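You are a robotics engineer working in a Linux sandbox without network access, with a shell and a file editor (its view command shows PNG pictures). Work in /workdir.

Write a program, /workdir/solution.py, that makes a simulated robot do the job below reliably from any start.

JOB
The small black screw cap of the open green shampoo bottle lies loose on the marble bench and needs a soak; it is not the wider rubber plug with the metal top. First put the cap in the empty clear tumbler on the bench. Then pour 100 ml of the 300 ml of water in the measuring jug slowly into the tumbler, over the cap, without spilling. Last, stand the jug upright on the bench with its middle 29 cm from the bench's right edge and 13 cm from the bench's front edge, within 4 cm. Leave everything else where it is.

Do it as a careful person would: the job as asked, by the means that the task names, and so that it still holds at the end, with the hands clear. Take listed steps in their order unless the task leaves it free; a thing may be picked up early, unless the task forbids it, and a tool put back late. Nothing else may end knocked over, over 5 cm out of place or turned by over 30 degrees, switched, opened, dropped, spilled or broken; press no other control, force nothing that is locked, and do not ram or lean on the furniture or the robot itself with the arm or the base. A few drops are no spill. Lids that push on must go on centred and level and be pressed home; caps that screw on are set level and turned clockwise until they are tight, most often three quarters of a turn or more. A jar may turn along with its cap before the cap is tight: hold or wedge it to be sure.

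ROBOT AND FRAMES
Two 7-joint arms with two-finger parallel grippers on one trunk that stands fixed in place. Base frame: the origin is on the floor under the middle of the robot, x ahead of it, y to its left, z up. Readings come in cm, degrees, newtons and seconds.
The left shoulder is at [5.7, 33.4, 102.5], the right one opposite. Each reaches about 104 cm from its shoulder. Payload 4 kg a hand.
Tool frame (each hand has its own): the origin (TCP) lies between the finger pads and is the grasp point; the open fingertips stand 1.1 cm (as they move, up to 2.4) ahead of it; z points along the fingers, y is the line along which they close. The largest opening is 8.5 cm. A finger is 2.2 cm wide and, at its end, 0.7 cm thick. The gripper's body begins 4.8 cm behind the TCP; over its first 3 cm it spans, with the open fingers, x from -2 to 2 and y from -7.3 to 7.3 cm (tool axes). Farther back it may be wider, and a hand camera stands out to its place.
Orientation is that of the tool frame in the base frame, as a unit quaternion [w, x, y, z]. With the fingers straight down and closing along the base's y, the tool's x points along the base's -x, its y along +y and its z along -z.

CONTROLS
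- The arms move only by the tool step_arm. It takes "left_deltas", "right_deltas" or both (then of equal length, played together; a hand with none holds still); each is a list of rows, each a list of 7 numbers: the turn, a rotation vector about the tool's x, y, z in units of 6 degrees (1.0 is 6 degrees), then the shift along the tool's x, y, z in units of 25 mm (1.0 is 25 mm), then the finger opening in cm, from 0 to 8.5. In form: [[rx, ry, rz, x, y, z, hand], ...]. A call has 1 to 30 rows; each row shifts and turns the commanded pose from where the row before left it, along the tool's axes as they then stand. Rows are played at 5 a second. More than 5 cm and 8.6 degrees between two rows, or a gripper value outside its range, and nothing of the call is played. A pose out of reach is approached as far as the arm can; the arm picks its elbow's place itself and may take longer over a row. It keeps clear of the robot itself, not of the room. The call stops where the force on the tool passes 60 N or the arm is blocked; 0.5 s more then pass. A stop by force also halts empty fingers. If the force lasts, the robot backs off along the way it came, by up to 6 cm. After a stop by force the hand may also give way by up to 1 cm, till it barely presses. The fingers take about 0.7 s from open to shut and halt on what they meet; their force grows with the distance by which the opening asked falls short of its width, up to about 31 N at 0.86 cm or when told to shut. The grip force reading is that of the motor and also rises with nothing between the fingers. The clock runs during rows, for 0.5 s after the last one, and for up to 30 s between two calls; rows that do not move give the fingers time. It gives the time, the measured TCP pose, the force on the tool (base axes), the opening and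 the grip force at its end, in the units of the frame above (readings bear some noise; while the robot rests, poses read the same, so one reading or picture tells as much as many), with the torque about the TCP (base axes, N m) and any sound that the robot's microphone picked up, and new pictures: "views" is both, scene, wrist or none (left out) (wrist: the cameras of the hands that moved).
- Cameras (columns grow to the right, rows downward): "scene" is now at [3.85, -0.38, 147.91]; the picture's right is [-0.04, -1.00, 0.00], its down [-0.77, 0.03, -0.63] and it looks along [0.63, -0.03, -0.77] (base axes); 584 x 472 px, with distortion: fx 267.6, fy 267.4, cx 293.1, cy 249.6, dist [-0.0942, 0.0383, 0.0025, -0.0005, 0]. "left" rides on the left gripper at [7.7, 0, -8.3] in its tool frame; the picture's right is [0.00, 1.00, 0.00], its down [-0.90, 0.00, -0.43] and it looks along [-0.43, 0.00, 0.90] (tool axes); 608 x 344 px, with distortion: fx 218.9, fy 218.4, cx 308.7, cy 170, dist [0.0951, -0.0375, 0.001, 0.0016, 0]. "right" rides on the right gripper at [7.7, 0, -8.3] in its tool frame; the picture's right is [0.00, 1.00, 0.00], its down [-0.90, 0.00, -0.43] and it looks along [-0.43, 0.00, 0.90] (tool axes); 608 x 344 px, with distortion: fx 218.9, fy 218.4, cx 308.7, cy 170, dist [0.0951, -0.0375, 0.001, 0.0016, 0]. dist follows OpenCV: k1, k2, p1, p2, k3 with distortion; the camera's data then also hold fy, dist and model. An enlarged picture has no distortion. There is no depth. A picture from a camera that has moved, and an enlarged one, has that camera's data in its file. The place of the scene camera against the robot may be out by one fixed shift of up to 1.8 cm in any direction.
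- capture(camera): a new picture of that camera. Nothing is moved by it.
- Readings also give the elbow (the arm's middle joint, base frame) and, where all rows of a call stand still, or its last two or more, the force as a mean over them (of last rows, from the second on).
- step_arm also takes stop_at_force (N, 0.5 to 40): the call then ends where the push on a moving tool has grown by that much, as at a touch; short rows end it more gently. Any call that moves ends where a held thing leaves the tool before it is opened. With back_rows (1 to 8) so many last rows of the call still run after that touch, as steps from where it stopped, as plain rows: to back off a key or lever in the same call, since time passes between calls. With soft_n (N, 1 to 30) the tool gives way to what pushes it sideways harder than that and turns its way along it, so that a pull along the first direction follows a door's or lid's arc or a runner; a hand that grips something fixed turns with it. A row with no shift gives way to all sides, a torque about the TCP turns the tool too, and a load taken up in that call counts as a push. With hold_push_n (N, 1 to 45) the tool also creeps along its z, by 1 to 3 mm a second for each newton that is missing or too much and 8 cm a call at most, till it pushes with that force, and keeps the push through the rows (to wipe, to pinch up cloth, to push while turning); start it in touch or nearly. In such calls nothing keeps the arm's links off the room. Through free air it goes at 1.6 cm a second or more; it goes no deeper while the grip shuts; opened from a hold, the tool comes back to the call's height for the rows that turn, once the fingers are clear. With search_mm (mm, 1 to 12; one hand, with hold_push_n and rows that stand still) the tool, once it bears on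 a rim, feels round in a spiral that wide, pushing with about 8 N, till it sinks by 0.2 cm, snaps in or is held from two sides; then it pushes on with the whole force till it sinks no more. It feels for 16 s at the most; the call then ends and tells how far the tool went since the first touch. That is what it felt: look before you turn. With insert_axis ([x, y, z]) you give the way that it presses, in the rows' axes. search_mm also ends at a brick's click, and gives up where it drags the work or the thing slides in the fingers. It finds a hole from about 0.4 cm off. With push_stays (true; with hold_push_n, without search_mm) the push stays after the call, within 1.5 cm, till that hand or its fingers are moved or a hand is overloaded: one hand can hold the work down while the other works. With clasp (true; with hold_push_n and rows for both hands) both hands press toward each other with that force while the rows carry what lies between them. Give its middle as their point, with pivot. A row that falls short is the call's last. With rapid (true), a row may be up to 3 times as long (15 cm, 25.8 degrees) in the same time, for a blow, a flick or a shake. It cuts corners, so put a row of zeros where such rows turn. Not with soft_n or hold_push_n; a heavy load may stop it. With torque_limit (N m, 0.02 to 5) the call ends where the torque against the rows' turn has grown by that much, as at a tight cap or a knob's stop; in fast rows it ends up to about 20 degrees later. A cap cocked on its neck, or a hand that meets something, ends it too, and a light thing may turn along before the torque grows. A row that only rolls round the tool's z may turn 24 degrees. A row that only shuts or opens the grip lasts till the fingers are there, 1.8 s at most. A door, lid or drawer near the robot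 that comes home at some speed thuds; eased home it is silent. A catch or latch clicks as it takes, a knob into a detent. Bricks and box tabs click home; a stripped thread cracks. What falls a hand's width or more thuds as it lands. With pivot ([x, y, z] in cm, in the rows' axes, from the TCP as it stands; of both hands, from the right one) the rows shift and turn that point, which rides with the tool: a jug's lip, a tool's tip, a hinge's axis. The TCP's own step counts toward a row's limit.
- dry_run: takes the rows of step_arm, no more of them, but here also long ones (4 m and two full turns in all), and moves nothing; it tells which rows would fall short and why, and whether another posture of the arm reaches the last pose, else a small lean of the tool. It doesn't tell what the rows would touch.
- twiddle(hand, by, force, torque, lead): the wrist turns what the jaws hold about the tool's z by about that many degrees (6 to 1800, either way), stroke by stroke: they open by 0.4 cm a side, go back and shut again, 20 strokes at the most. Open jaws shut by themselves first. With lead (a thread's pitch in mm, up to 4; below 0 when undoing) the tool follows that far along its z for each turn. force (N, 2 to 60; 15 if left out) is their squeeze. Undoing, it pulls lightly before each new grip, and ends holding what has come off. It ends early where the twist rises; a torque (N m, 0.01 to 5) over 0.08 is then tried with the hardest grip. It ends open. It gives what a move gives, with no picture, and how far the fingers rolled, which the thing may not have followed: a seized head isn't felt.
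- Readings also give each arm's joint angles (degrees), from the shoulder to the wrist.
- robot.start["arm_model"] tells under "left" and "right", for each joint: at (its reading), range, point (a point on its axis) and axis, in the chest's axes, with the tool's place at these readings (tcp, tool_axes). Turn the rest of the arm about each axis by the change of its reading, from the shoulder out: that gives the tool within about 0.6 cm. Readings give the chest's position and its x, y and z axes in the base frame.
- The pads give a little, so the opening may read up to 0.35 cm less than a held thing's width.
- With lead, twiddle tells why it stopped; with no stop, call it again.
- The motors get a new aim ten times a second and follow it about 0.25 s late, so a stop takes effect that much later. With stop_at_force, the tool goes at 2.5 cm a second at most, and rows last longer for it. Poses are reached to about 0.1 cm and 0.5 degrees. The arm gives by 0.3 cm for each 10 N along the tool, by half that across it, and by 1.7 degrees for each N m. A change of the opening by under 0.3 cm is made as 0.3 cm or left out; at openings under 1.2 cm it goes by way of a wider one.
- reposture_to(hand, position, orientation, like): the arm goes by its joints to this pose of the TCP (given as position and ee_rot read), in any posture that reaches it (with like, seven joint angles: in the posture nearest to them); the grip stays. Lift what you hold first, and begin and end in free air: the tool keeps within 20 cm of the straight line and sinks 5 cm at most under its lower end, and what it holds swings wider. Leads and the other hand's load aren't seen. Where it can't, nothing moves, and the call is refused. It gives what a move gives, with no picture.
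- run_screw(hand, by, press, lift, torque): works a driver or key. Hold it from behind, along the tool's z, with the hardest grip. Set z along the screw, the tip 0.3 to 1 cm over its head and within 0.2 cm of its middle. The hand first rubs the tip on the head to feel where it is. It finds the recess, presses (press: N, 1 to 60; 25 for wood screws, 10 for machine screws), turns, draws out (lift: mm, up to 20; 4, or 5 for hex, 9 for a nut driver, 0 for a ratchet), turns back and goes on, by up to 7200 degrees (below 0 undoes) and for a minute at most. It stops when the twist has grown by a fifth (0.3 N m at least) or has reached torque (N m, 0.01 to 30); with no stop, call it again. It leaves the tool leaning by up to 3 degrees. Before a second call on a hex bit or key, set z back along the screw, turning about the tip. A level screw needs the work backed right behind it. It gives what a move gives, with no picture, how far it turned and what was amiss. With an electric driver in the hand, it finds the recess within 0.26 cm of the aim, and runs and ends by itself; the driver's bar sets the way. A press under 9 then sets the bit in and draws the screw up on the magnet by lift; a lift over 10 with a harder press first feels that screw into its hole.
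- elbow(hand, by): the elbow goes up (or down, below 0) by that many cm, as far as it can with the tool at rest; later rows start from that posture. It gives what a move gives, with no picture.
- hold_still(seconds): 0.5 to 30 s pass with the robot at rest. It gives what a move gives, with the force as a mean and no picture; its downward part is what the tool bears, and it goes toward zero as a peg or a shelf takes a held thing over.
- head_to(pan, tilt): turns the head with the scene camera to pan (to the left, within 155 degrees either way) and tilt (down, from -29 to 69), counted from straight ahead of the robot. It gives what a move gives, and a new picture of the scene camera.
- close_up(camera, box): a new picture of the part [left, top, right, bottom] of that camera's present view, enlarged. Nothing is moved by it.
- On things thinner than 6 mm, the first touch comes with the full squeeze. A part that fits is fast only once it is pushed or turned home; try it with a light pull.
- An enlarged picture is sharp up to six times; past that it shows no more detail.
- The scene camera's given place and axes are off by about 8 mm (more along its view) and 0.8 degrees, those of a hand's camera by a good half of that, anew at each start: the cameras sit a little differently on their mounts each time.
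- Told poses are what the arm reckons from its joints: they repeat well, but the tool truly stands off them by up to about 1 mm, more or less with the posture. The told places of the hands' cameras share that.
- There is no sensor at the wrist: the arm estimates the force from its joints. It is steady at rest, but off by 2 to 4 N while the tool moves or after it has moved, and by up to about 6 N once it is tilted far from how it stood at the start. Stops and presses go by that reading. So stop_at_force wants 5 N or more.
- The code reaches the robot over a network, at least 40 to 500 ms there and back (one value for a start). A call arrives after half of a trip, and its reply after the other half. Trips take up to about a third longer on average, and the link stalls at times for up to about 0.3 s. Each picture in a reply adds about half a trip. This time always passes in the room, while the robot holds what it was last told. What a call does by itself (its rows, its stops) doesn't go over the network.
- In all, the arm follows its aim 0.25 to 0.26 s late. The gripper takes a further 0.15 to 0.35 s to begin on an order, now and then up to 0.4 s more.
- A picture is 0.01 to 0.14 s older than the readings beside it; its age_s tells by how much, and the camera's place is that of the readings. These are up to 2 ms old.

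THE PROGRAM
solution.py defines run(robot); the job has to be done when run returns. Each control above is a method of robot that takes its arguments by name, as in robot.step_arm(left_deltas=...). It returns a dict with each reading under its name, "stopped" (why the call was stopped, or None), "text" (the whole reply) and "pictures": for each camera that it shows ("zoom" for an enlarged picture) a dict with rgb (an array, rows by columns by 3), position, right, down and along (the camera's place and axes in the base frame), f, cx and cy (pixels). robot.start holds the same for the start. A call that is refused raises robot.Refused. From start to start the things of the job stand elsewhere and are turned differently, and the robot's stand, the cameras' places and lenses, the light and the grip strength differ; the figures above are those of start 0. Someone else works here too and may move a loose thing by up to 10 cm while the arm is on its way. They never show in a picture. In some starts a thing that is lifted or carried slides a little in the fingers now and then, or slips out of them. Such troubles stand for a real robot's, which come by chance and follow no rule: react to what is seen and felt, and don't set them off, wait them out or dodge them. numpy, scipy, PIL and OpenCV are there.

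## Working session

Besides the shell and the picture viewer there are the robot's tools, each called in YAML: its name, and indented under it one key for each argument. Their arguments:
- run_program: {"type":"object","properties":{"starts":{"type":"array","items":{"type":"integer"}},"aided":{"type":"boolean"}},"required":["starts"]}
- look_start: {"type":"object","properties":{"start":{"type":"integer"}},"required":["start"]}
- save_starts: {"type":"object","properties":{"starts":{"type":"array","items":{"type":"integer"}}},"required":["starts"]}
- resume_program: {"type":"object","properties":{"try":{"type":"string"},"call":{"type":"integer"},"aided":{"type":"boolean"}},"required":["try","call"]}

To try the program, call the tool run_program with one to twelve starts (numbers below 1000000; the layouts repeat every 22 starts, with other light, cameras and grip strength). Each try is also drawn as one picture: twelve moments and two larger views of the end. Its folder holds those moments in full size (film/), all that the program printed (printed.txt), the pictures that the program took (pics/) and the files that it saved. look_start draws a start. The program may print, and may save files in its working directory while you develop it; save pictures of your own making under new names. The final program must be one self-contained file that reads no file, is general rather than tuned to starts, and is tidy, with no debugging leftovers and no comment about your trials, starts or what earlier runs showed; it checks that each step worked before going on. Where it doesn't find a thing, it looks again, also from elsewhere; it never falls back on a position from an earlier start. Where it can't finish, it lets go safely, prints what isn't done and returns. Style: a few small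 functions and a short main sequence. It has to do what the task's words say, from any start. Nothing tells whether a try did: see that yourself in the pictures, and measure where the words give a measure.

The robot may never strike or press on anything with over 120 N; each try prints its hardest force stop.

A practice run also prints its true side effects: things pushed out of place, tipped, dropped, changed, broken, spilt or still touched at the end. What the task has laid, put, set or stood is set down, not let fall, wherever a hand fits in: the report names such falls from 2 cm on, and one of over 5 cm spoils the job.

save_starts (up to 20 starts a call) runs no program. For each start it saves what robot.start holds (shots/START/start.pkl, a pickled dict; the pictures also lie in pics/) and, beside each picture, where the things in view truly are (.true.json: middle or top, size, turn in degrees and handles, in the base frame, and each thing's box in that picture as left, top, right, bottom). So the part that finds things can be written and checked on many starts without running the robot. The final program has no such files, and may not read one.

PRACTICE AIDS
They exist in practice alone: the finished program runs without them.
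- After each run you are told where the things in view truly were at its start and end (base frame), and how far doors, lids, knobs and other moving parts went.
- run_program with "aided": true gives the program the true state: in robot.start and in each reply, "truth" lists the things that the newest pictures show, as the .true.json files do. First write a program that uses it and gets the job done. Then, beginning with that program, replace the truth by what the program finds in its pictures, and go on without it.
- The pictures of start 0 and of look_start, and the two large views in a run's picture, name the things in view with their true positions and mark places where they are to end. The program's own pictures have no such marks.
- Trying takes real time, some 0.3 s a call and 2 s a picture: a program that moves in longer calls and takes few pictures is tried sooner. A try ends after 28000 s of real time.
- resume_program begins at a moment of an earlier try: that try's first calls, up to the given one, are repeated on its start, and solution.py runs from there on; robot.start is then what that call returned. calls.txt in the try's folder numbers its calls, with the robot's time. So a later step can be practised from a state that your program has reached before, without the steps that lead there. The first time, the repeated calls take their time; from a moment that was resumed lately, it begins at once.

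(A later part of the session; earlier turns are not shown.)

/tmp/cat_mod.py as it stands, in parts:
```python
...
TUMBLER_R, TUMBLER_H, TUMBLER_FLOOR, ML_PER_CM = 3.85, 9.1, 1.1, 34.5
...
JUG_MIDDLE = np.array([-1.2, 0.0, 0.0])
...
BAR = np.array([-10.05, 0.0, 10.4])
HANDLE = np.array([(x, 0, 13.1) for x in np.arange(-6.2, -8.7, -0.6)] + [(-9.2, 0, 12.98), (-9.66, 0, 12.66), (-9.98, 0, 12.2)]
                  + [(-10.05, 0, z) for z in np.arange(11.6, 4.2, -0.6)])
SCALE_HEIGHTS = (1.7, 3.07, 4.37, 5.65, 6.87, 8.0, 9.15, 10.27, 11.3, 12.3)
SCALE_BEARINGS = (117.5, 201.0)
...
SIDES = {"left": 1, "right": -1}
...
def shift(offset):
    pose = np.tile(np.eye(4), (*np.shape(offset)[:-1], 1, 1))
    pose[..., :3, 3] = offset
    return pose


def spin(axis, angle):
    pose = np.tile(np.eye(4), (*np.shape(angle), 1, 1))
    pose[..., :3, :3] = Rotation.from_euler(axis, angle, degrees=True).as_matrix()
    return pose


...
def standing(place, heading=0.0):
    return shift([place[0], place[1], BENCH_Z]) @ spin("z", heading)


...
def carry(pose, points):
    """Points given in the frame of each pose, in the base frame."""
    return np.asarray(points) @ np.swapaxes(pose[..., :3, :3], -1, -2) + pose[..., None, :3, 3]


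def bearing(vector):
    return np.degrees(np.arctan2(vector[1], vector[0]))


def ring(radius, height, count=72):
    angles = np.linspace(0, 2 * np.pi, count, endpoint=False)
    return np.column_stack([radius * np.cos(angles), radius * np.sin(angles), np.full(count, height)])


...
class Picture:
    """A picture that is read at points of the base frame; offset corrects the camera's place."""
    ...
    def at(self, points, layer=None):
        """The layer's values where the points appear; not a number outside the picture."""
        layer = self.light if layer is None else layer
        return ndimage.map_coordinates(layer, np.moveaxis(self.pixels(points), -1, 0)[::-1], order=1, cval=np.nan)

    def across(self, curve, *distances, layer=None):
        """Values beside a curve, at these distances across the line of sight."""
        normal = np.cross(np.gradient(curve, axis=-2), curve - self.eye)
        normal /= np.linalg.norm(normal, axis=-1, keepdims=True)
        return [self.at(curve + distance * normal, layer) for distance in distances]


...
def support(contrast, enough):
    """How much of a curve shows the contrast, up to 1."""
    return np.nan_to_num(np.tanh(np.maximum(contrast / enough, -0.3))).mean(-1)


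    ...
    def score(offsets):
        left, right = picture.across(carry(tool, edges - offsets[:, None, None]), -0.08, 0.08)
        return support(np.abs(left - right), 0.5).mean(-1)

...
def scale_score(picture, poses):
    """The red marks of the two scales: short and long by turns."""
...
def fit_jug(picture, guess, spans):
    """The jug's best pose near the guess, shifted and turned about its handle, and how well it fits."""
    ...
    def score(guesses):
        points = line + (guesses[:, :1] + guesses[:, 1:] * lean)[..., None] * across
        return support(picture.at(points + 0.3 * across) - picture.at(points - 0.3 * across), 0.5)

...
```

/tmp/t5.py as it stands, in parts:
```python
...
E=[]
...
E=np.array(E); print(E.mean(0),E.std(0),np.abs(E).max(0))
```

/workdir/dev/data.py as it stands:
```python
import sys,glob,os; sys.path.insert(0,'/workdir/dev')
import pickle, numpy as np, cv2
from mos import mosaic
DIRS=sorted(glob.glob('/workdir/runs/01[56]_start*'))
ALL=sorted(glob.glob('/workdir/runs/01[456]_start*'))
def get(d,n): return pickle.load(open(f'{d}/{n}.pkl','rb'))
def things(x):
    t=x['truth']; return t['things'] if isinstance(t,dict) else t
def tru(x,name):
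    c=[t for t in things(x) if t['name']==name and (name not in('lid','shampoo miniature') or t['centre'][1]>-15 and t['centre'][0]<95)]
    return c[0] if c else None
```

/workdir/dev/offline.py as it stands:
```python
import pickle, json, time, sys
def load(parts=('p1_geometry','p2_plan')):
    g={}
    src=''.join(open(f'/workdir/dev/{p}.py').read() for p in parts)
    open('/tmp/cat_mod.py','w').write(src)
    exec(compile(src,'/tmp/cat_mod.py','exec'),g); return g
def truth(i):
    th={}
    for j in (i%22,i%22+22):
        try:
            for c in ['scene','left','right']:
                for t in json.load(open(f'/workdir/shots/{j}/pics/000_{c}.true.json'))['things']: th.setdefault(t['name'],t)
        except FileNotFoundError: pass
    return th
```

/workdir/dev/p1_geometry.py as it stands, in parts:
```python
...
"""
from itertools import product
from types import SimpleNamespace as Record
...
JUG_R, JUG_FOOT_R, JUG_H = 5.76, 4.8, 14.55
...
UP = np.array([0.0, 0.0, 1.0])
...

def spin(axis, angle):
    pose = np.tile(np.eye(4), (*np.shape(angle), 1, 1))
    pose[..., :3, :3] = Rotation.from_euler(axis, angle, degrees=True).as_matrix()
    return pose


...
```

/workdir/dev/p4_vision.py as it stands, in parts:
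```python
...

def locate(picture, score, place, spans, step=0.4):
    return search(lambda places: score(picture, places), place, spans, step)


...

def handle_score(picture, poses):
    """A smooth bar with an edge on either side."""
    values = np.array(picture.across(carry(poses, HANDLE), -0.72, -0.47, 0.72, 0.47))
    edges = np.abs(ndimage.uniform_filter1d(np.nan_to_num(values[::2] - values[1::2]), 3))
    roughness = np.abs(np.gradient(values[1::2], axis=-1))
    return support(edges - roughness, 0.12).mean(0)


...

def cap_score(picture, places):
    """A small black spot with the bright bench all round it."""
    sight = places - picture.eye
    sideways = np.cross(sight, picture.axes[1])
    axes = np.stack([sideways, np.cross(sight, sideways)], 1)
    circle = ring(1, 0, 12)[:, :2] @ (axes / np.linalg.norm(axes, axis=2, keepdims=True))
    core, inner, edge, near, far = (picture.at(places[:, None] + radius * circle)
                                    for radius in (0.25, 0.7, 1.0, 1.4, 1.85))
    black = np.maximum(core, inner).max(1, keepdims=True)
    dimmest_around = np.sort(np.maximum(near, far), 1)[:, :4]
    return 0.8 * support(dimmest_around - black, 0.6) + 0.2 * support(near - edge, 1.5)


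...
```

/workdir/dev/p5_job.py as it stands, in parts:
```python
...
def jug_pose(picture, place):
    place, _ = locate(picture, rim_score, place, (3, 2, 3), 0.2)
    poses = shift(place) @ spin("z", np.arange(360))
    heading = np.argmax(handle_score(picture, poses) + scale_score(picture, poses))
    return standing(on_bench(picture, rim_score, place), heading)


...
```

View /tmp/m.png

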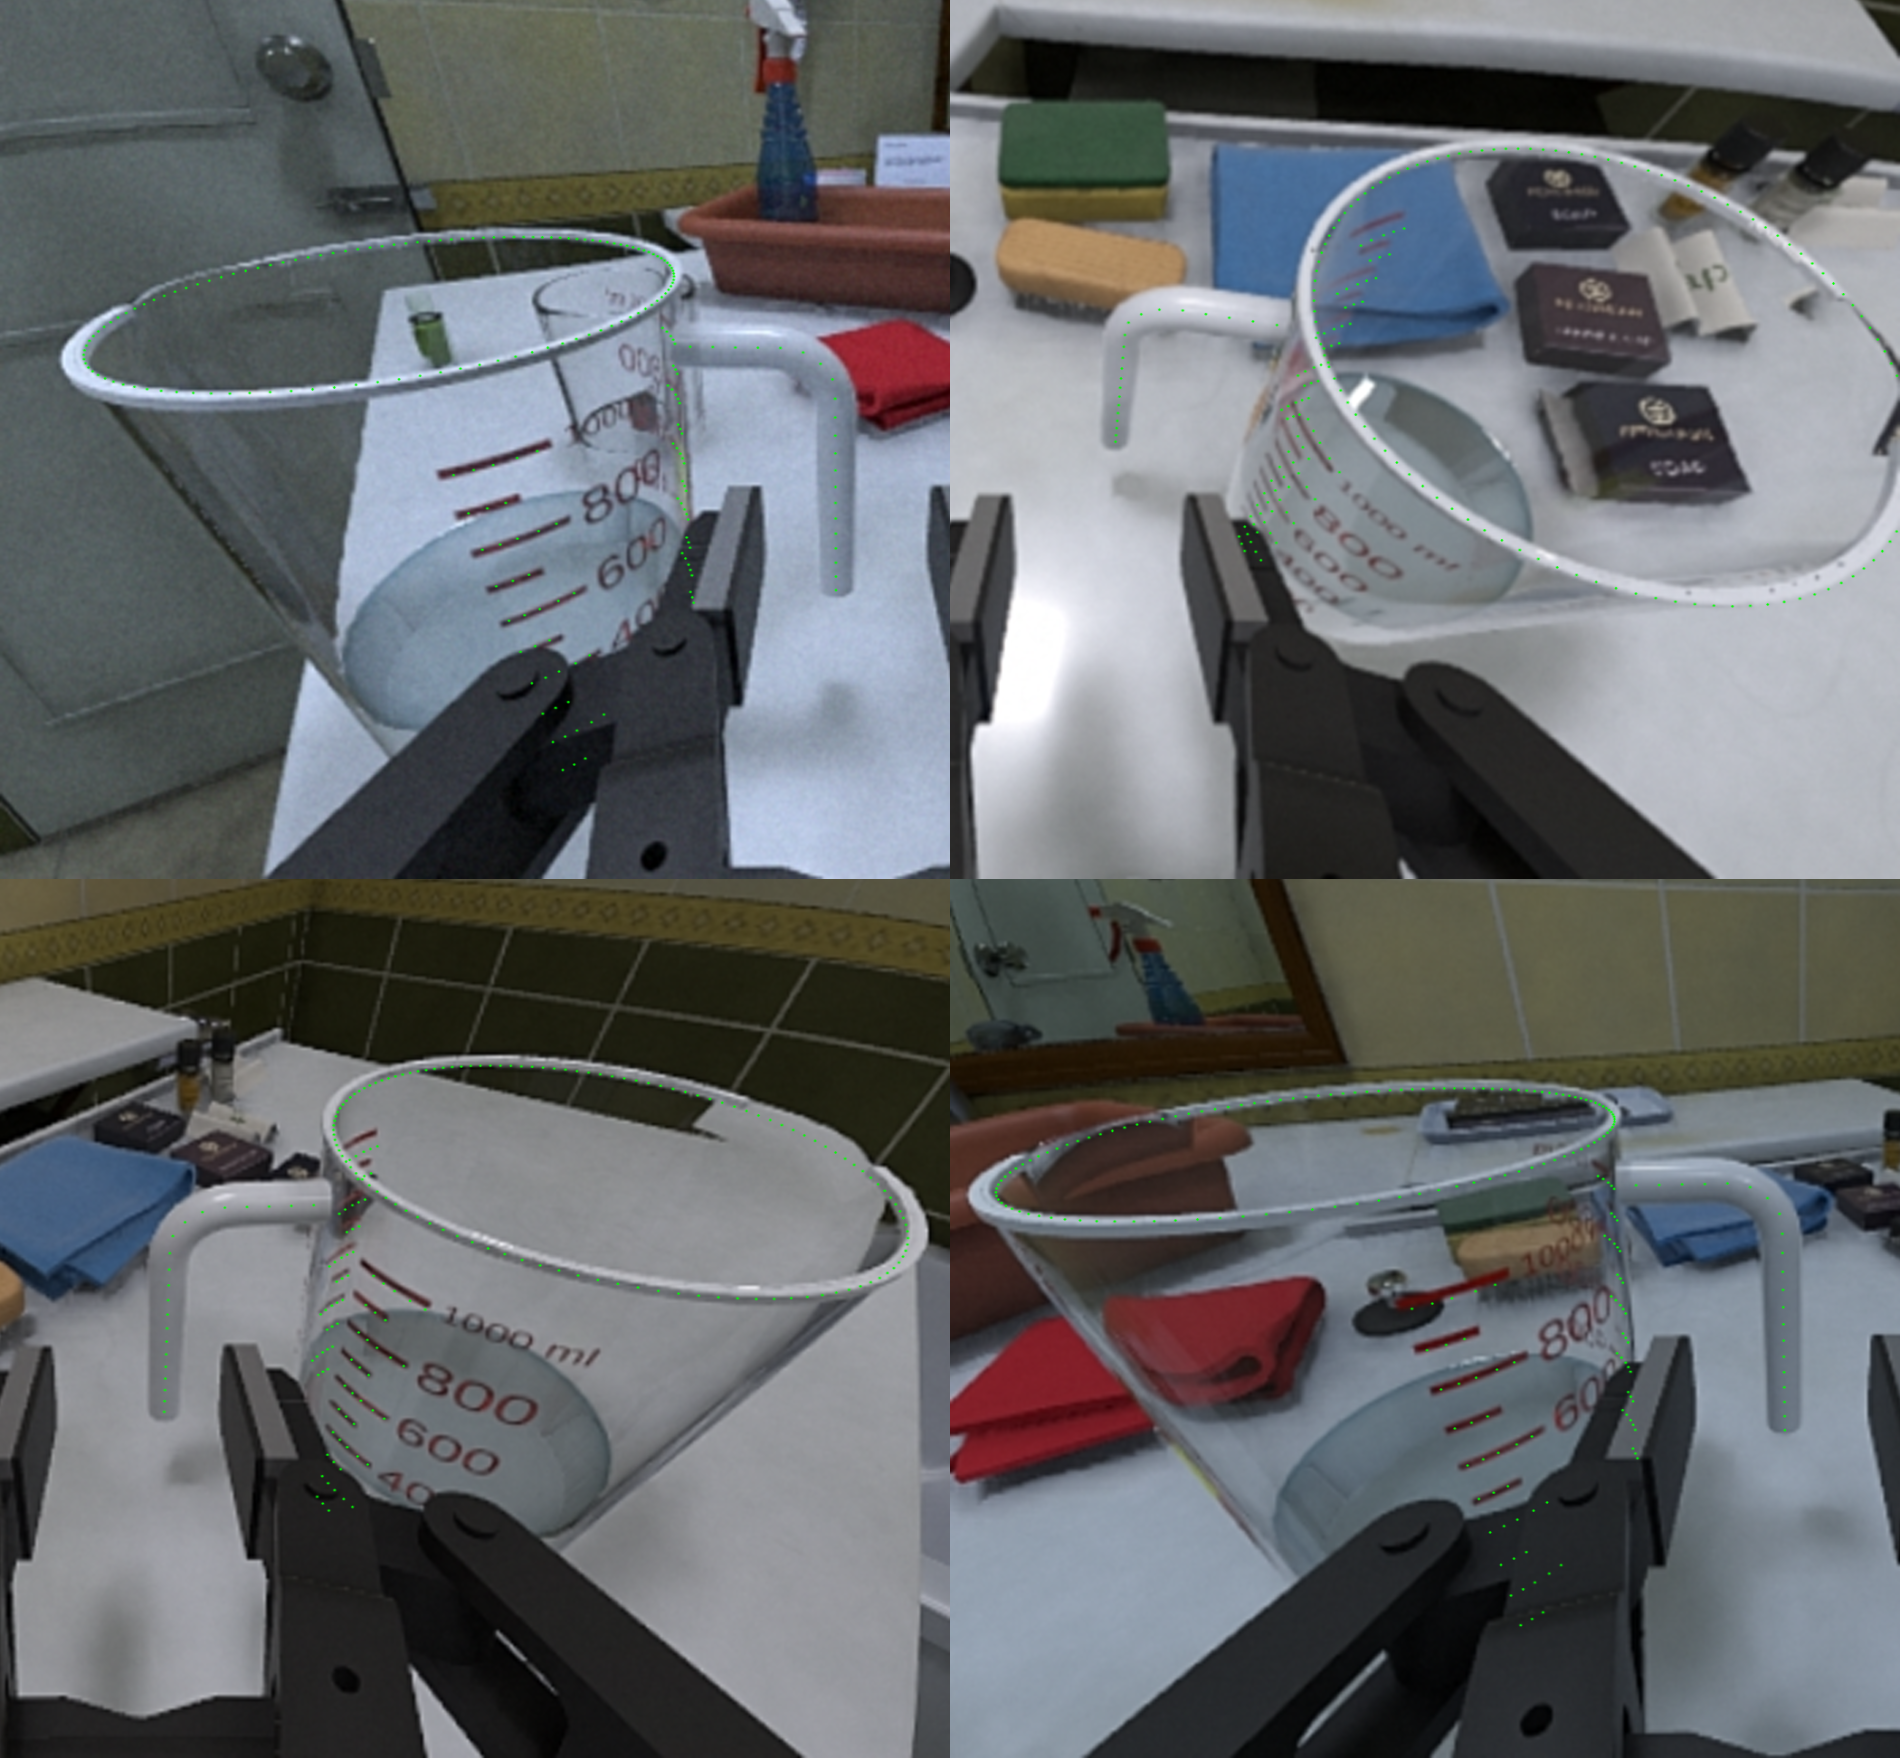

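```bash
cd /workdir; nproc; cat > /tmp/t22.py <<'E'
import sys; sys.path.insert(0,'/workdir/dev')
from vt import *
from multiprocessing import Pool
S=pickle.load(open('/tmp/jugset.pkl','rb'))
def wallpt(a,h): return carry(spin("z", a), np.c_[4.8 + 0.059 * h, 0 * h, h][:, None])[:, 0]
def bar_score(picture, curves, radius, margin):
    values = np.array(picture.across(curves, -radius-margin, margin-radius, radius+margin, radius-margin))
    edges = np.abs(ndimage.uniform_filter1d(np.nan_to_num(values[::2] - values[1::2]), 3))
    roughness = np.abs(np.gradient(values[1::2], axis=-1))
    return support(edges - roughness, 0.12).mean(0)
def mk_scale(short=10,long=18.5,d=2.0):
    on=[];off=[]
    for start in SCALE_BEARINGS:
        for i,z in enumerate(SCALE_HEIGHTS):
            L=long if i%2 else short
            for a,o in ((d,-d),(L-d,L+d)):
                on.append((start+a,z)); off.append([(start+o,z),(start+a,z-.5),(start+a,z+.5)])
    on=np.array(on); off=np.array(off).reshape(-1,2)
    return wallpt(*on.T),wallpt(*off.T).reshape(-1,3,3)
ON,OFF=mk_scale()
def scale2(picture,poses):
    red = picture.colour[..., 0] - picture.colour[..., 1]
    on=picture.at(carry(poses,ON),red); e,u,o=(picture.at(carry(poses,OFF[:,k]),red) for k in range(3))
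    return support(on-np.maximum(e,(u+o)/2),0.12)
RIM=ring(5.82,14.58,90)[8:-7]
def score2(P,poses,V):
    rim=bar_score(P,carry(poses,RIM),0.17,0.12)
    return (V.get('wr',1)*rim+bar_score(P,carry(poses,HANDLE),0.6,0.125)+V.get('ws',2)*scale2(P,poses)+V.get('wo',0)*scale_score(P,poses))/3
def cem(score,spread,n=3000,it=9,keep=60,seed=0):
    rng=np.random.default_rng(seed); m=np.zeros(len(spread)); C=np.diag(np.square(spread))
    for _ in range(it):
        X=rng.multivariate_normal(m,C,n); s=score(X); E=X[np.argsort(-s)[:keep]]; m=E.mean(0); C=np.cov(E.T)
    return E[0],s.max()
def fit(P,guess,spread,V):
    def poses(c):
        T=shift(BAR+c[...,:3]); T[...,:3,:3]=Rotation.from_rotvec(c[...,3:],degrees=True).as_matrix(); return guess@T@shift(-BAR)
    sp=np.array(spread)
    c,q=cem(lambda c:score2(P,poses(c),V)-V.get('prior',0.004)*((c/sp)**2).sum(-1),sp,V.get('n',3000),V.get('it',9),V.get('keep',60)); return poses(c),q
def one(a):
    s,V=a; P=Picture(s['pic'],s['off']); t=time.time()
    if V.get('old'): F,q=fit_jug(P,s['guess'],(2.2,2.8,.2,10) if s['pre'] else (.2,1.2,1.6,6))
    else: F,q=fit(P,s['guess'],V.get('pre',(1,1.3,.2,.3,.3,5)) if s['pre'] else V.get('held',(.15,.7,.7,1.5,1.5,4)),V)
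    e=np.linalg.inv(s['true'])@F
    return s['name'],s['pre'],carry(e,[BAR])[0]-BAR,carry(e,[[0,0,14.5]])[0]-[0,0,14.5],Rotation.from_matrix(e[:3,:3]).as_rotvec(degrees=True),q,np.degrees(np.arccos(min(1,s['true'][2,2]))),time.time()-t
def ev(V,verbose=False):
    with Pool(4) as p: R=p.map(one,[(s,V) for s in S])
    print(V)
    for nm,sel in (('pre',lambda r:r[1]),('up',lambda r:not r[1] and r[6]<20),('tilt',lambda r:r[6]>20)):
        Q=[r for r in R if sel(r)]; A=np.array([np.r_[r[2],r[3],r[4]] for r in Q]); q=np.array([r[5] for r in Q])
        print(' ',nm,len(Q),'mean',A.mean(0),'\n      rms',np.sqrt((A**2).mean(0)),'max',np.abs(A).max(0),'q',np.round([q.min(),q.mean()],2),'t',round(Q[0][7],1))
    if verbose:
        for r in R: print(r[0],r[1],round(r[6]),r[2],r[3],r[4],round(r[5],2))
if __name__=='__main__':
    for V in eval(sys.argv[1]): ev(V,len(sys.argv)>2)
E
export OMP_NUM_THREADS=1; time python3 /tmp/t22.py "[dict(old=1),dict()]"
```

```text
2
{'old': 1}
  pre 26 mean [-0.04 -0.15  0.15 -0.06  0.04  0.15  0.    0.    1.12] 
      rms [0.09 0.51 0.22 0.1  0.17 0.22 0.   0.   3.28] max [ 0.2   1.73  0.44  0.2   0.36  0.44  0.    0.   11.67] q [0.36 0.59] t 20.0
  up 30 mean [-0.03 -0.22  0.01 -0.06  0.02  0.04 -0.2  -0.18  1.3 ] 
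      rms [0.16 0.6  0.28 0.15 0.3  0.26 1.16 0.67 3.31] max [ 0.32  1.56  0.57  0.37  0.82  0.46  3.5   1.9  10.81] q [0.34 0.44] t 3.0
  tilt 12 mean [-0.   -0.1  -0.1  -0.01 -0.1  -0.17 -0.31  0.35 -0.13] 
      rms [0.18 0.57 0.36 0.2  0.69 0.42 0.79 0.81 4.19] max [0.28 1.48 0.74 0.34 1.5  0.71 1.86 1.84 7.7 ] q [0.25 0.3 ] t 3.8
{}
  pre 26 mean [-0.01  0.02  0.04 -0.02  0.    0.05  0.08 -0.06 -0.05] 
      rms [0.09 0.24 0.17 0.09 0.19 0.18 0.22 0.18 0.98] max [0.17 0.53 0.41 0.18 0.45 0.43 0.49 0.33 2.45] q [0.49 0.7 ] t 14.0
  up 30 mean [-0.01 -0.07  0.03 -0.02 -0.02  0.04 -0.58 -0.1   0.08] 
      rms [0.13 0.4  0.23 0.15 0.29 0.27 1.87 0.67 1.69] max [0.35 1.26 0.58 0.34 0.65 0.56 4.85 1.26 6.73] q [0.39 0.51] t 13.3
  tilt 12 mean [-0.01 -0.14 -0.1  -0.01 -0.06 -0.12 -0.56  0.09  0.26] 
      rms [0.15 0.42 0.21 0.17 0.43 0.27 0.96 0.79 3.05] max [0.28 1.03 0.45 0.31 0.63 0.48 2.48 1.89 7.87] q [0.34 0.48] t 14.3
real	5m38.334s
user	8m2.249s
sys	2m46.611s
```

```bash
cd /workdir; sed -i 's/Pool(4)/Pool(2)/' /tmp/t22.py; export OMP_NUM_THREADS=1 MALLOC_TRIM_THRESHOLD_=2000000000 MALLOC_MMAP_THRESHOLD_=2000000000; time python3 /tmp/t22.py "[dict(n=1200,it=10,keep=40),dict(n=1200,it=10,keep=40,prior=.01),dict(n=1200,it=10,keep=40,ws=1,wo=1),dict(n=1200,it=10,keep=40,held=(.1,.7,.7,.7,1,4),pre=(1,1.3,.15,.1,.1,5))]"
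```

```text
{'n': 1200, 'it': 10, 'keep': 40}
  pre 26 mean [-0.01  0.    0.05 -0.01  0.01  0.06  0.05 -0.04  0.06] 
      rms [0.08 0.24 0.17 0.09 0.2  0.18 0.2  0.16 1.13] max [0.17 0.54 0.41 0.18 0.45 0.43 0.42 0.32 2.81] q [0.49 0.7 ] t 2.1
  up 30 mean [-0.01 -0.08  0.05 -0.02 -0.01  0.05 -0.43 -0.02  0.19] 
      rms [0.13 0.39 0.25 0.15 0.31 0.28 1.71 0.68 1.96] max [0.35 1.26 0.57 0.35 0.68 0.56 4.87 1.16 8.51] q [0.4  0.51] t 1.8
  tilt 12 mean [-0.01 -0.13 -0.1  -0.02 -0.03 -0.11 -0.5   0.06  0.37] 
      rms [0.16 0.41 0.22 0.18 0.41 0.28 0.94 0.81 3.01] max [0.28 1.03 0.46 0.31 0.62 0.48 2.48 1.9  7.96] q [0.34 0.48] t 1.7
{'n': 1200, 'it': 10, 'keep': 40, 'prior': 0.01}
  pre 26 mean [-0.01  0.01  0.05 -0.01  0.03  0.05  0.03 -0.03  0.13] 
      rms [0.08 0.25 0.15 0.08 0.2  0.16 0.12 0.09 1.15] max [0.17 0.55 0.4  0.18 0.45 0.42 0.34 0.23 2.96] q [0.47 0.68] t 2.1
  up 30 mean [ 0.01 -0.22  0.04 -0.01  0.02  0.06 -0.23 -0.11  1.3 ] 
      rms [0.14 0.63 0.21 0.12 0.27 0.22 1.36 0.57 3.34] max [ 0.35  2.22  0.48  0.26  0.81  0.45  3.63  0.98 11.98] q [0.37 0.49] t 2.4
  tilt 12 mean [-0.01 -0.22 -0.05 -0.03 -0.01 -0.08 -0.34  0.11  1.1 ] 
      rms [0.15 0.6  0.17 0.14 0.37 0.2  0.74 0.53 4.06] max [ 0.33  1.81  0.46  0.23  0.6   0.45  2.06  1.06 10.78] q [0.31 0.46] t 1.5
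{'n': 1200, 'it': 10, 'keep': 40, 'ws': 1, 'wo': 1}
  pre 26 mean [-0.01 -0.01  0.06 -0.01  0.02  0.06  0.05 -0.05  0.21] 
      rms [0.08 0.21 0.17 0.09 0.19 0.18 0.2  0.17 0.94] max [0.17 0.57 0.42 0.2  0.43 0.43 0.41 0.39 2.82] q [0.5  0.72] t 1.9
  up 30 mean [-0.01 -0.08  0.02 -0.03 -0.    0.03 -0.28 -0.07  0.35] 
      rms [0.13 0.37 0.22 0.14 0.32 0.24 1.59 0.68 2.05] max [0.28 1.11 0.65 0.3  0.7  0.51 4.63 1.6  8.61] q [0.41 0.52] t 1.8
  tilt 12 mean [-0.02 -0.12 -0.1  -0.04 -0.01 -0.09 -0.27 -0.07  0.54] 
      rms [0.15 0.37 0.22 0.16 0.39 0.25 0.88 0.69 2.81] max [0.23 0.86 0.46 0.22 0.6  0.45 2.29 1.41 7.75] q [0.35 0.5 ] t 1.8
{'n': 1200, 'it': 10, 'keep': 40, 'held': (0.1, 0.7, 0.7, 0.7, 1, 4), 'pre': (1, 1.3, 0.15, 0.1, 0.1, 5)}
  pre 26 mean [-0.01  0.03  0.04 -0.01  0.03  0.04  0.01 -0.01 -0.01] 
      rms [0.08 0.25 0.15 0.08 0.2  0.16 0.04 0.03 1.06] max [0.17 0.57 0.41 0.17 0.45 0.41 0.08 0.07 2.67] q [0.48 0.69] t 2.1
  up 30 mean [ 0.   -0.14 -0.   -0.02 -0.01  0.03 -0.2  -0.21  0.66] 
      rms [0.13 0.51 0.22 0.13 0.32 0.24 1.3  0.56 2.65] max [ 0.3   1.55  0.59  0.26  0.81  0.5   3.27  1.18 10.14] q [0.39 0.49] t 2.0
  tilt 12 mean [-0.01 -0.18 -0.07 -0.01 -0.09 -0.11 -0.4   0.2   0.4 ] 
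      rms [0.15 0.57 0.2  0.15 0.41 0.25 0.73 0.56 3.78] max [ 0.27  1.54  0.46  0.3   0.62  0.47  1.85  1.05 10.83] q [0.32 0.47] t 1.6
real	4m29.301s
user	8m26.468s
sys	0m0.624s
```

```bash
cd /workdir; cp -r dev /tmp/dev_backup_021; python3 - <<'E'
import re
p='dev/p4_vision.py'; s=open(p).read()
a=s.index('def handle_score'); b=s.index('def cap_score')
s=s[:a]+'''def bar_score(picture, curves, radius):
    """A smooth bar with an edge on either side."""
    outer, inner = radius + 0.12, radius - 0.12
    values = np.array(picture.across(curves, -outer, -inner, outer, inner))
    edges = np.abs(ndimage.uniform_filter1d(np.nan_to_num(values[::2] - values[1::2]), 3))
    roughness = np.abs(np.gradient(values[1::2], axis=-1))
    return support(edges - roughness, 0.12).mean(0)


def scale_score(picture, poses):
    """The red marks of the two scales, short and long by turns, seen near their ends."""
    ends = [(start + inside, start + outside, height) for start in SCALE_BEARINGS
            for height, length in zip(SCALE_HEIGHTS, cycle((10, 18.5)))
            for inside, outside in ((2, -2), (length - 2, length + 2))]
    inside, outside, heights = np.array(ends).T
    wall = np.c_[JUG_FOOT_R + 0.059 * heights, 0 * heights, heights][:, None]
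    red = picture.colour[..., 0] - picture.colour[..., 1]
    on, beyond, under, over = (picture.at(carry(poses, carry(spin("z", angles), wall + step * UP)[:, 0]), red)
                               for angles, step in ((inside, 0), (outside, 0), (inside, -0.5), (inside, 0.5)))
    beside = (under + over) / 2
    return support(on - beside, 0.12) + support(on - np.maximum(beside, beyond), 0.12)


def jug_score(picture, poses):
    rim, handle = carry(poses, BEAD), carry(poses, HANDLE)
    return (bar_score(picture, rim, 0.17) + bar_score(picture, handle, 0.6) + scale_score(picture, poses)) / 3


def fit_jug(picture, guess, spread):
    """The jug's best pose near the guess, shifted and turned about its handle, and how well it fits."""
    def poses(changes):
        moves = shift(BAR + changes[..., :3]) @ spin("xyz", changes[..., 3:]) @ shift(-BAR)
        return guess @ moves

    def score(changes):
        return jug_score(picture, poses(changes)) - 0.004 * ((changes / spread) ** 2).sum(1)

    change, quality = evolve(score, spread)
    return poses(change), quality


'''+s[b:]
s=s.replace('''def locate(picture''','''def evolve(score, spread):
    """The parameters with the best score, from samples that gather round the best ones of each round."""
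    random = np.random.default_rng(0)
    samples = random.normal(0, spread, (2000, len(spread)))
    for _ in range(10):
        best = samples[np.argsort(-score(samples))[:40]]
        samples = random.multivariate_normal(best.mean(0), np.cov(best.T), 1200)
    return best[0], score(best[:1])[0]


def locate(picture''')
open(p,'w').write(s)
p='dev/p1_geometry.py'; s=open(p).read()
s=s.replace('from itertools import product','from itertools import cycle, product')
s=s.replace('''def spin(axis, angle):
    pose = np.tile(np.eye(4), (*np.shape(angle), 1, 1))
    pose[..., :3, :3] = Rotation.from_euler(axis, angle, degrees=True).as_matrix()
    return pose''','''def spin(axes, angles):
    rotation = Rotation.from_euler(axes, angles, degrees=True).as_matrix()
    pose = np.tile(np.eye(4), (*rotation.shape[:-2], 1, 1))
    pose[..., :3, :3] = rotation
    return pose''')
open(p,'w').write(s)
p='dev/p4_vision.py'; s=open(p).read()
s=s.replace('rim, handle = carry(poses, BEAD), carry(poses, HANDLE)','rim, handle = carry(poses, ring(JUG_R + 0.06, JUG_H, 90)[8:-7]), carry(poses, HANDLE)')
open(p,'w').write(s)
p='dev/p5_job.py'; s=open(p).read()
s=s.replace("heading = np.argmax(handle_score(picture, poses) + scale_score(picture, poses))","heading = np.argmax(bar_score(picture, carry(poses, HANDLE), 0.6) + scale_score(picture, poses))")
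open(p,'w').write(s)
E
python3 -c "import scipy; print(scipy.__version__)"
cat > /tmp/t23.py <<'E'
import sys; sys.path.insert(0,'/workdir/dev')
from vt import *
from multiprocessing import Pool
S=pickle.load(open('/tmp/jugset.pkl','rb'))
PRE,HELD=(1,1.3,.2,.3,.3,5),(.15,.7,.7,1.5,1.5,4)
def one(a):
    s,mv=a; P=Picture(s['pic'],s['off']); t=time.time()
    g=s['guess'] if mv is None else shift([*mv,0])@s['true']
    F,q=fit_jug(P,g,PRE if s['pre'] else HELD)
    e=np.linalg.inv(s['true'])@F
    return s['name'],s['pre'],carry(e,[BAR])[0]-BAR,carry(e,[[0,0,14.5]])[0]-[0,0,14.5],Rotation.from_matrix(e[:3,:3]).as_rotvec(degrees=True),q,np.degrees(np.arccos(min(1,s['true'][2,2]))),time.time()-t,mv
with Pool(2) as p: R=p.map(one,[(s,None) for s in S])
for nm,sel in (('pre',lambda r:r[1]),('up',lambda r:not r[1] and r[6]<20),('tilt',lambda r:r[6]>20)):
    Q=[r for r in R if sel(r)]; A=np.array([np.r_[r[2],r[3],r[4]] for r in Q]); q=np.array([r[5] for r in Q])
    print(' ',nm,len(Q),'mean',A.mean(0),'\n      rms',np.sqrt((A**2).mean(0)),'max',np.abs(A).max(0),'q',np.round([q.min(),q.mean()],2),'t',round(Q[0][7],1))
rng=np.random.default_rng(1); J=[]
for s in S:
    if s['pre']:
        for d in (2.5,4,7): a=rng.uniform(0,6.3); J.append((s,d*np.array([np.cos(a),np.sin(a)])))
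with Pool(2) as p: R=p.map(one,J)
for d in (2.5,4,7):
    Q=[r for r in R if abs(np.linalg.norm(r[8])-d)<.1]; ok=[np.linalg.norm(r[2])<.9 and abs(r[4][2])<5 for r in Q]
    print(d,'right',sum(ok),'min q',min([r[5] for r,o in zip(Q,ok) if o],default=0),'wrong',sorted([(round(r[5],2),round(np.linalg.norm(r[2]),1),round(r[4][2])) for r,o in zip(Q,ok) if not o])[::-1][:6])
E
export OMP_NUM_THREADS=1 MALLOC_TRIM_THRESHOLD_=2000000000 MALLOC_MMAP_THRESHOLD_=2000000000; time python3 /tmp/t23.py
```

```text
1.16.1
  pre 26 mean [-0.01 -0.02  0.07 -0.01  0.01  0.08  0.07 -0.06  0.16] 
      rms [0.08 0.2  0.17 0.08 0.19 0.19 0.23 0.15 1.02] max [0.18 0.47 0.43 0.2  0.41 0.47 0.68 0.35 2.99] q [0.49 0.71] t 1.2
  up 30 mean [-0.   -0.08  0.04 -0.02 -0.01  0.05 -0.32 -0.1   0.28] 
      rms [0.13 0.4  0.23 0.15 0.3  0.25 1.73 0.71 2.14] max [0.32 1.25 0.59 0.31 0.7  0.57 4.8  1.4  8.69] q [0.41 0.52] t 1.4
  tilt 12 mean [-0.03 -0.12 -0.05 -0.01 -0.07 -0.12 -0.28  0.43  0.2 ] 
      rms [0.18 0.42 0.25 0.18 0.46 0.27 0.96 0.82 3.27] max [0.29 1.02 0.47 0.31 0.76 0.45 2.47 1.89 7.86] q [0.36 0.5 ] t 1.2
2.5 right 26 min q 0.4757339960247675 wrong []
4 right 18 min q 0.4478993489240129 wrong [(np.float64(0.58), np.float64(1.1), 7), (np.float64(0.38), np.float64(5.9), 5), (np.float64(0.35), np.float64(1.4), 1), (np.float64(0.29), np.float64(4.6), 3), (np.float64(0.27), np.float64(2.6), 3), (np.float64(0.26), np.float64(4.8), 0)]
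7 right 1 min q 0.5826233005751766 wrong [(np.float64(0.31), np.float64(4.9), -1), (np.float64(0.29), np.float64(3.3), -9), (np.float64(0.28), np.float64(6.1), 3), (np.float64(0.26), np.float64(8.0), 2), (np.float64(0.25), np.float64(6.8), -3), (np.float64(0.25), np.float64(5.3), 5)]
real	1m46.537s
user	3m23.692s
sys	0m0.298s
```

```bash
cd /workdir; cat > /tmp/t24.py <<'E'
import sys; sys.path.insert(0,'/workdir/dev')
from vt import *
import re
def strength(picture, foot):
    heights = np.arange(TUMBLER_FLOOR, 7, 0.02)
    turns = spin("z", bearing(picture.eye - foot) + np.arange(-54, 55, 2))
    wall = foot + carry(turns, np.c_[3.2 + 0.045 * heights, 0 * heights, heights])
    values = picture.at(wall, picture.colour @ (-3, 1, 1))
    steps = np.nan_to_num(np.median(17.5 * ndimage.gaussian_filter1d(values, 7, order=1), 0))
    return f'{ML_PER_CM * (heights[np.argmax(steps)] - TUMBLER_FLOOR):.0f}/{steps.max():.2f}'
for r in sorted(glob.glob('/workdir/runs/021_*')+glob.glob('/workdir/runs/020_start1[34][067]')):
    if r.endswith('147'): continue
    L=open(r+'/log.txt').read().split('\n'); out=[]; conf=[]; dry=None
    for i,l in enumerate(L):
        m=re.match(r'\[.*?\] (\d+) (.*)',l)
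        if not m: continue
        n=int(m[1])
        if 'survey' in l: sv=np.array(re.findall(r'-?\d+\.?\d*',l.split('->')[1]),float); surveyed=n
        if m[2].startswith('locate') and ('tumbler_score' in l or 'rim_score' in l):
            fs=glob.glob(f'{r}/d/{n:03d}_zoom.pkl')
            if not fs: continue
            v=np.array(re.findall(r'-?\d+\.\d*',l.split('->')[1]),float)
            x=pickle.load(open(fs[0],'rb')); P=Picture(x['pic'],x['offset'])
            if 'water_volume' in L[i+1]: out.append(strength(P,v[:3]))
            elif min(x['state'][h+'_position'][2] for h in SIDES)<112:
                sc=tumbler_score if 'tumbler_score' in l else rim_score
                g=v[:3]+np.array([(a,b,0) for a in np.arange(-11,11,.3) for b in np.arange(-11,11,.3) if a*a+b*b>4])
                conf.append(f"{sc.__name__[0]} {v[3]:.2f}/{sc(P,g).max():.2f}")
    J=standing(sv[4:6],sv[7]); print(r[-3:],' '.join(out),'| end',np.round(carry(J,[JUG_MIDDLE])[0,:2]-sv[2:4],1)); print('    ',' '.join(conf))
E
python3 /tmp/t24.py
```

```text
136 92/0.04 88/0.04 101/0.04 109/0.05 111/0.04 126/0.04 114/0.05 97/0.04 109/0.05 106/0.04 88/0.04 115/0.04 10/0.09 21/0.25 50/0.25 69/0.26 90/0.23 106/0.12 107/0.22 | end [ 0.6 -0.6]
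     t 0.90/0.11 r 0.67/0.06 t 0.86/0.11
137 66/0.03 161/0.04 161/0.04 66/0.03 161/0.04 162/0.04 161/0.04 104/0.04 165/0.04 117/0.04 105/0.04 9/0.05 31/0.16 45/0.18 72/0.20 93/0.18 95/0.41 | end [-0.1  0.5]
     t 0.98/0.11 r 0.94/0.10 t 0.98/0.11
140 104/0.05 110/0.05 112/0.05 104/0.05 113/0.05 103/0.05 110/0.05 103/0.05 116/0.05 76/0.05 75/0.04 14/0.10 35/0.34 49/0.30 72/0.16 92/0.30 104/0.36 | end [0.5 0.4]
     t 0.96/0.09 r 0.67/0.15 t 0.09/0.12 r 0.43/0.07 t 0.96/0.09
154 130/0.03 92/0.04 95/0.04 90/0.03 115/0.03 119/0.03 43/0.03 26/0.20 37/0.30 60/0.29 90/0.25 106/0.35 106/0.40 | end [ 0.1 -0.3]
     t 0.98/0.08 r 0.91/0.13 t 0.98/0.08 r 0.93/0.10 t 0.45/0.08
155 94/0.03 107/0.03 105/0.03 80/0.04 78/0.04 86/0.04 66/0.04 118/0.07 26/0.23 55/0.23 83/0.19 93/0.16 101/0.31 | end [-1.4 -0.7]
     t 0.73/0.10 r 0.83/0.10 t 0.73/0.09
156 137/0.05 83/0.03 139/0.04 92/0.04 137/0.04 89/0.04 84/0.03 46/0.05 19/0.13 57/0.25 77/0.39 90/0.31 102/0.32 | end [0.9 0.1]
     t 0.99/0.09 r 0.87/0.08 t 0.99/0.09
157 103/0.03 94/0.03 112/0.03 109/0.03 104/0.03 99/0.03 62/0.04 128/0.03 26/0.08 46/0.30 72/0.21 98/0.29 104/0.38 | end [-1.1  0.6]
     t 0.98/0.07 r 0.86/0.09 t 0.40/0.09 r 0.89/0.07 t 0.99/0.07
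163 96/0.05 94/0.06 97/0.05 101/0.06 101/0.05 106/0.06 23/0.07 39/0.40 60/0.19 82/0.28 99/0.34 102/0.36 | end [-0.7  0.9]
     t 0.82/0.15 r 0.59/0.05 t 0.82/0.14 r 0.84/0.17 t 0.34/0.14
166 161/0.03 100/0.04 103/0.03 107/0.03 106/0.04 108/0.03 12/0.09 35/0.25 60/0.27 80/0.30 101/0.24 105/0.30 | end [ 0.3 -0.1]
     t 0.97/0.07 r 0.49/0.05 t 0.14/0.08 r 0.51/0.06 t 0.97/0.07
167 66/0.04 50/0.03 65/0.04 61/0.04 68/0.04 64/0.04 59/0.04 45/0.04 37/0.30 70/0.11 88/0.17 101/0.27 101/0.34 | end [-0.1  0.3]
     t 0.91/0.11 r 0.84/0.11 t 0.07/0.10
168 99/0.05 97/0.05 95/0.05 97/0.05 98/0.05 97/0.05 81/0.04 12/0.08 40/0.30 71/0.42 86/0.34 95/0.40 | end [-0.1  0.1]
     t 0.75/0.17 r 0.91/0.12 t 0.28/0.15
169 84/0.04 80/0.03 81/0.04 77/0.03 66/0.03 80/0.04 28/0.06 34/0.29 58/0.26 86/0.31 94/0.29 106/0.48 | end [0.5 0. ]
     t 0.94/0.09 r 0.83/0.13 t 0.06/0.02
170 83/0.04 123/0.04 88/0.04 126/0.04 130/0.05 132/0.04 25/0.08 40/0.29 61/0.33 81/0.32 101/0.20 106/0.27 | end [-0.1  0.1]
     t 0.92/0.06 r 0.90/0.15 t 0.88/0.08
172 124/0.05 120/0.05 119/0.05 123/0.05 124/0.05 115/0.05 166/0.07 28/0.16 46/0.40 69/0.22 92/0.35 99/0.39 | end [-0.4  0.8]
     t 0.87/0.10 r 0.27/0.11 t 0.63/0.08 r 0.18/0.13 t 0.89/0.08
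173 83/0.04 89/0.04 84/0.04 90/0.04 89/0.04 87/0.05 89/0.04 28/0.11 51/0.24 79/0.22 87/0.42 94/0.47 | end [0.8 0.9]
     t 0.81/0.08 r 0.13/0.10 t 0.05/0.01 r 0.02/0.02 t 0.03/0.04
```

```bash
cd /workdir; grep -rh "File \"" runs/*/printed.txt | sort | uniq -c | head -5; head -c 1500 runs/021_start155/calls.txt; python3 - <<'E'
import pickle
s=pickle.load(open('/workdir/shots/3/start.pkl','rb')); print(s.keys()); print(s.get('text','')[:600])
E
```

```text
      1   File "/workdir/dev/lib0.py", line 81, in posture
      1   File "/workdir/dev/lib0.py", line 83, in repost
      1   File "<frozen runpy>", line 203, in _run_module_as_main
      1   File "<frozen runpy>", line 88, in _run_code
1 8.3 s reposture_to
2 16.4 s reposture_to
3 17.6 s head_to
4 17.9 s close_up
5 18.2 s close_up
6 18.5 s close_up
7 23.3 s close_up
8 26.8 s step_arm
9 30.0 s reposture_to
10 30.2 s capture
11 31.1 s close_up
12 34.0 s step_arm
13 34.2 s capture
14 36.5 s step_arm
15 38.0 s step_arm
16 41.7 s step_arm
17 41.9 s capture
18 45.1 s step_arm
19 46.4 s step_arm
20 48.7 s step_arm
21 52.6 s reposture_to
22 53.8 s head_to
23 54.1 s close_up
24 54.5 s close_up
25 54.8 s close_up
26 60.0 s close_up
27 64.7 s step_arm
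28 72.7 s reposture_to
29 72.9 s close_up
30 75.8 s step_arm
31 76.0 s capture
32 80.0 s close_up
33 82.9 s step_arm
34 85.2 s step_arm
35 89.3 s step_arm
36 89.5 s capture
37 95.3 s step_arm
38 95.5 s capture
39 96.5 s close_up
40 98.7 s step_arm
41 100.0 s step_arm
42 100.2 s close_up
43 101.8 s step_arm
44 102.0 s close_up
45 103.6 s step_arm
46 103.8 s close_up
47 105.2 s step_arm
48 105.4 s close_up
49 106.9 s step_arm
50 107.1 s close_up
51 108.5 s step_arm
52 108.7 s close_up
53 110.1 s step_arm
54 110.3 s close_up
55 111.8 s step_arm
56 111.9 s close_up
57 113.4 s step_arm
58 113.6 s close_up
59 115.0 s step_arm
60 115.2 s close_up
61 116.5 s step_arm
62 116.7 s close_up
63 118.9 s step_arm
64 119.1 s close_up
65 123.3 s step_arm
66 128.6 s step_arm
67 128.8 s capture
68 131.6 s step_arm
69 134.3 s step_arm
70 135.8 s step_arm
71 139.3 s step_arm
72 148.1 s reposture_to
73 149.3 s head_to
74 149.6 s close_up
75 149.9 s close_up
76 150.2 s close_up
77 155.2 s closedict_keys(['stopped', 'text', 'time_s', 'left_position', 'left_ee_rot', 'left_ft_force', 'left_ft_torque', 'left_opening', 'left_grip_force', 'left_joint angles', 'left_elbow', 'right_position', 'right_ee_rot', 'right_ft_force', 'right_ft_torque', 'right_opening', 'right_grip_force', 'right_joint angles', 'right_elbow', 'chest position', 'chest axes', 'head pan, tilt', 'pictures', 'arm_model'])
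time_s: 0.0
left_position: [41.24, 20.29, 114.73]
left_ee_rot: [0.0, 0.0, 1.0, 0.0]
left_ft_force: [0.0, 0.0, 0.0]
left_ft_torque: [0.0, 0.0, 0.0]
left_opening: 8.52
left_grip_force: 0.0
left_joint angles: [1.1, 9.5, -23.0, 78.2, 3.7, 93.0, 156.4]
left_elbow: [12.82, 33.5, 144.0]
right_position: [42.75, -17.13, 110.36]
right_ee_rot: [0.002, 0.001, 1.0, 0.0]
right_ft_force: [0.0, 0.0, 0.0]
right_ft_torque: [0.0, 0.0, 0.0]
right_opening: 8.52
right_grip_force: 0.1
right_joint angles: [-21.4, 23.7, -68.1, 81.1, 22.0, 89.5, 134.9]
right_elbow: [20.91, -39.8, 141.31]
chest position: [0.0, -0.0, 102
```

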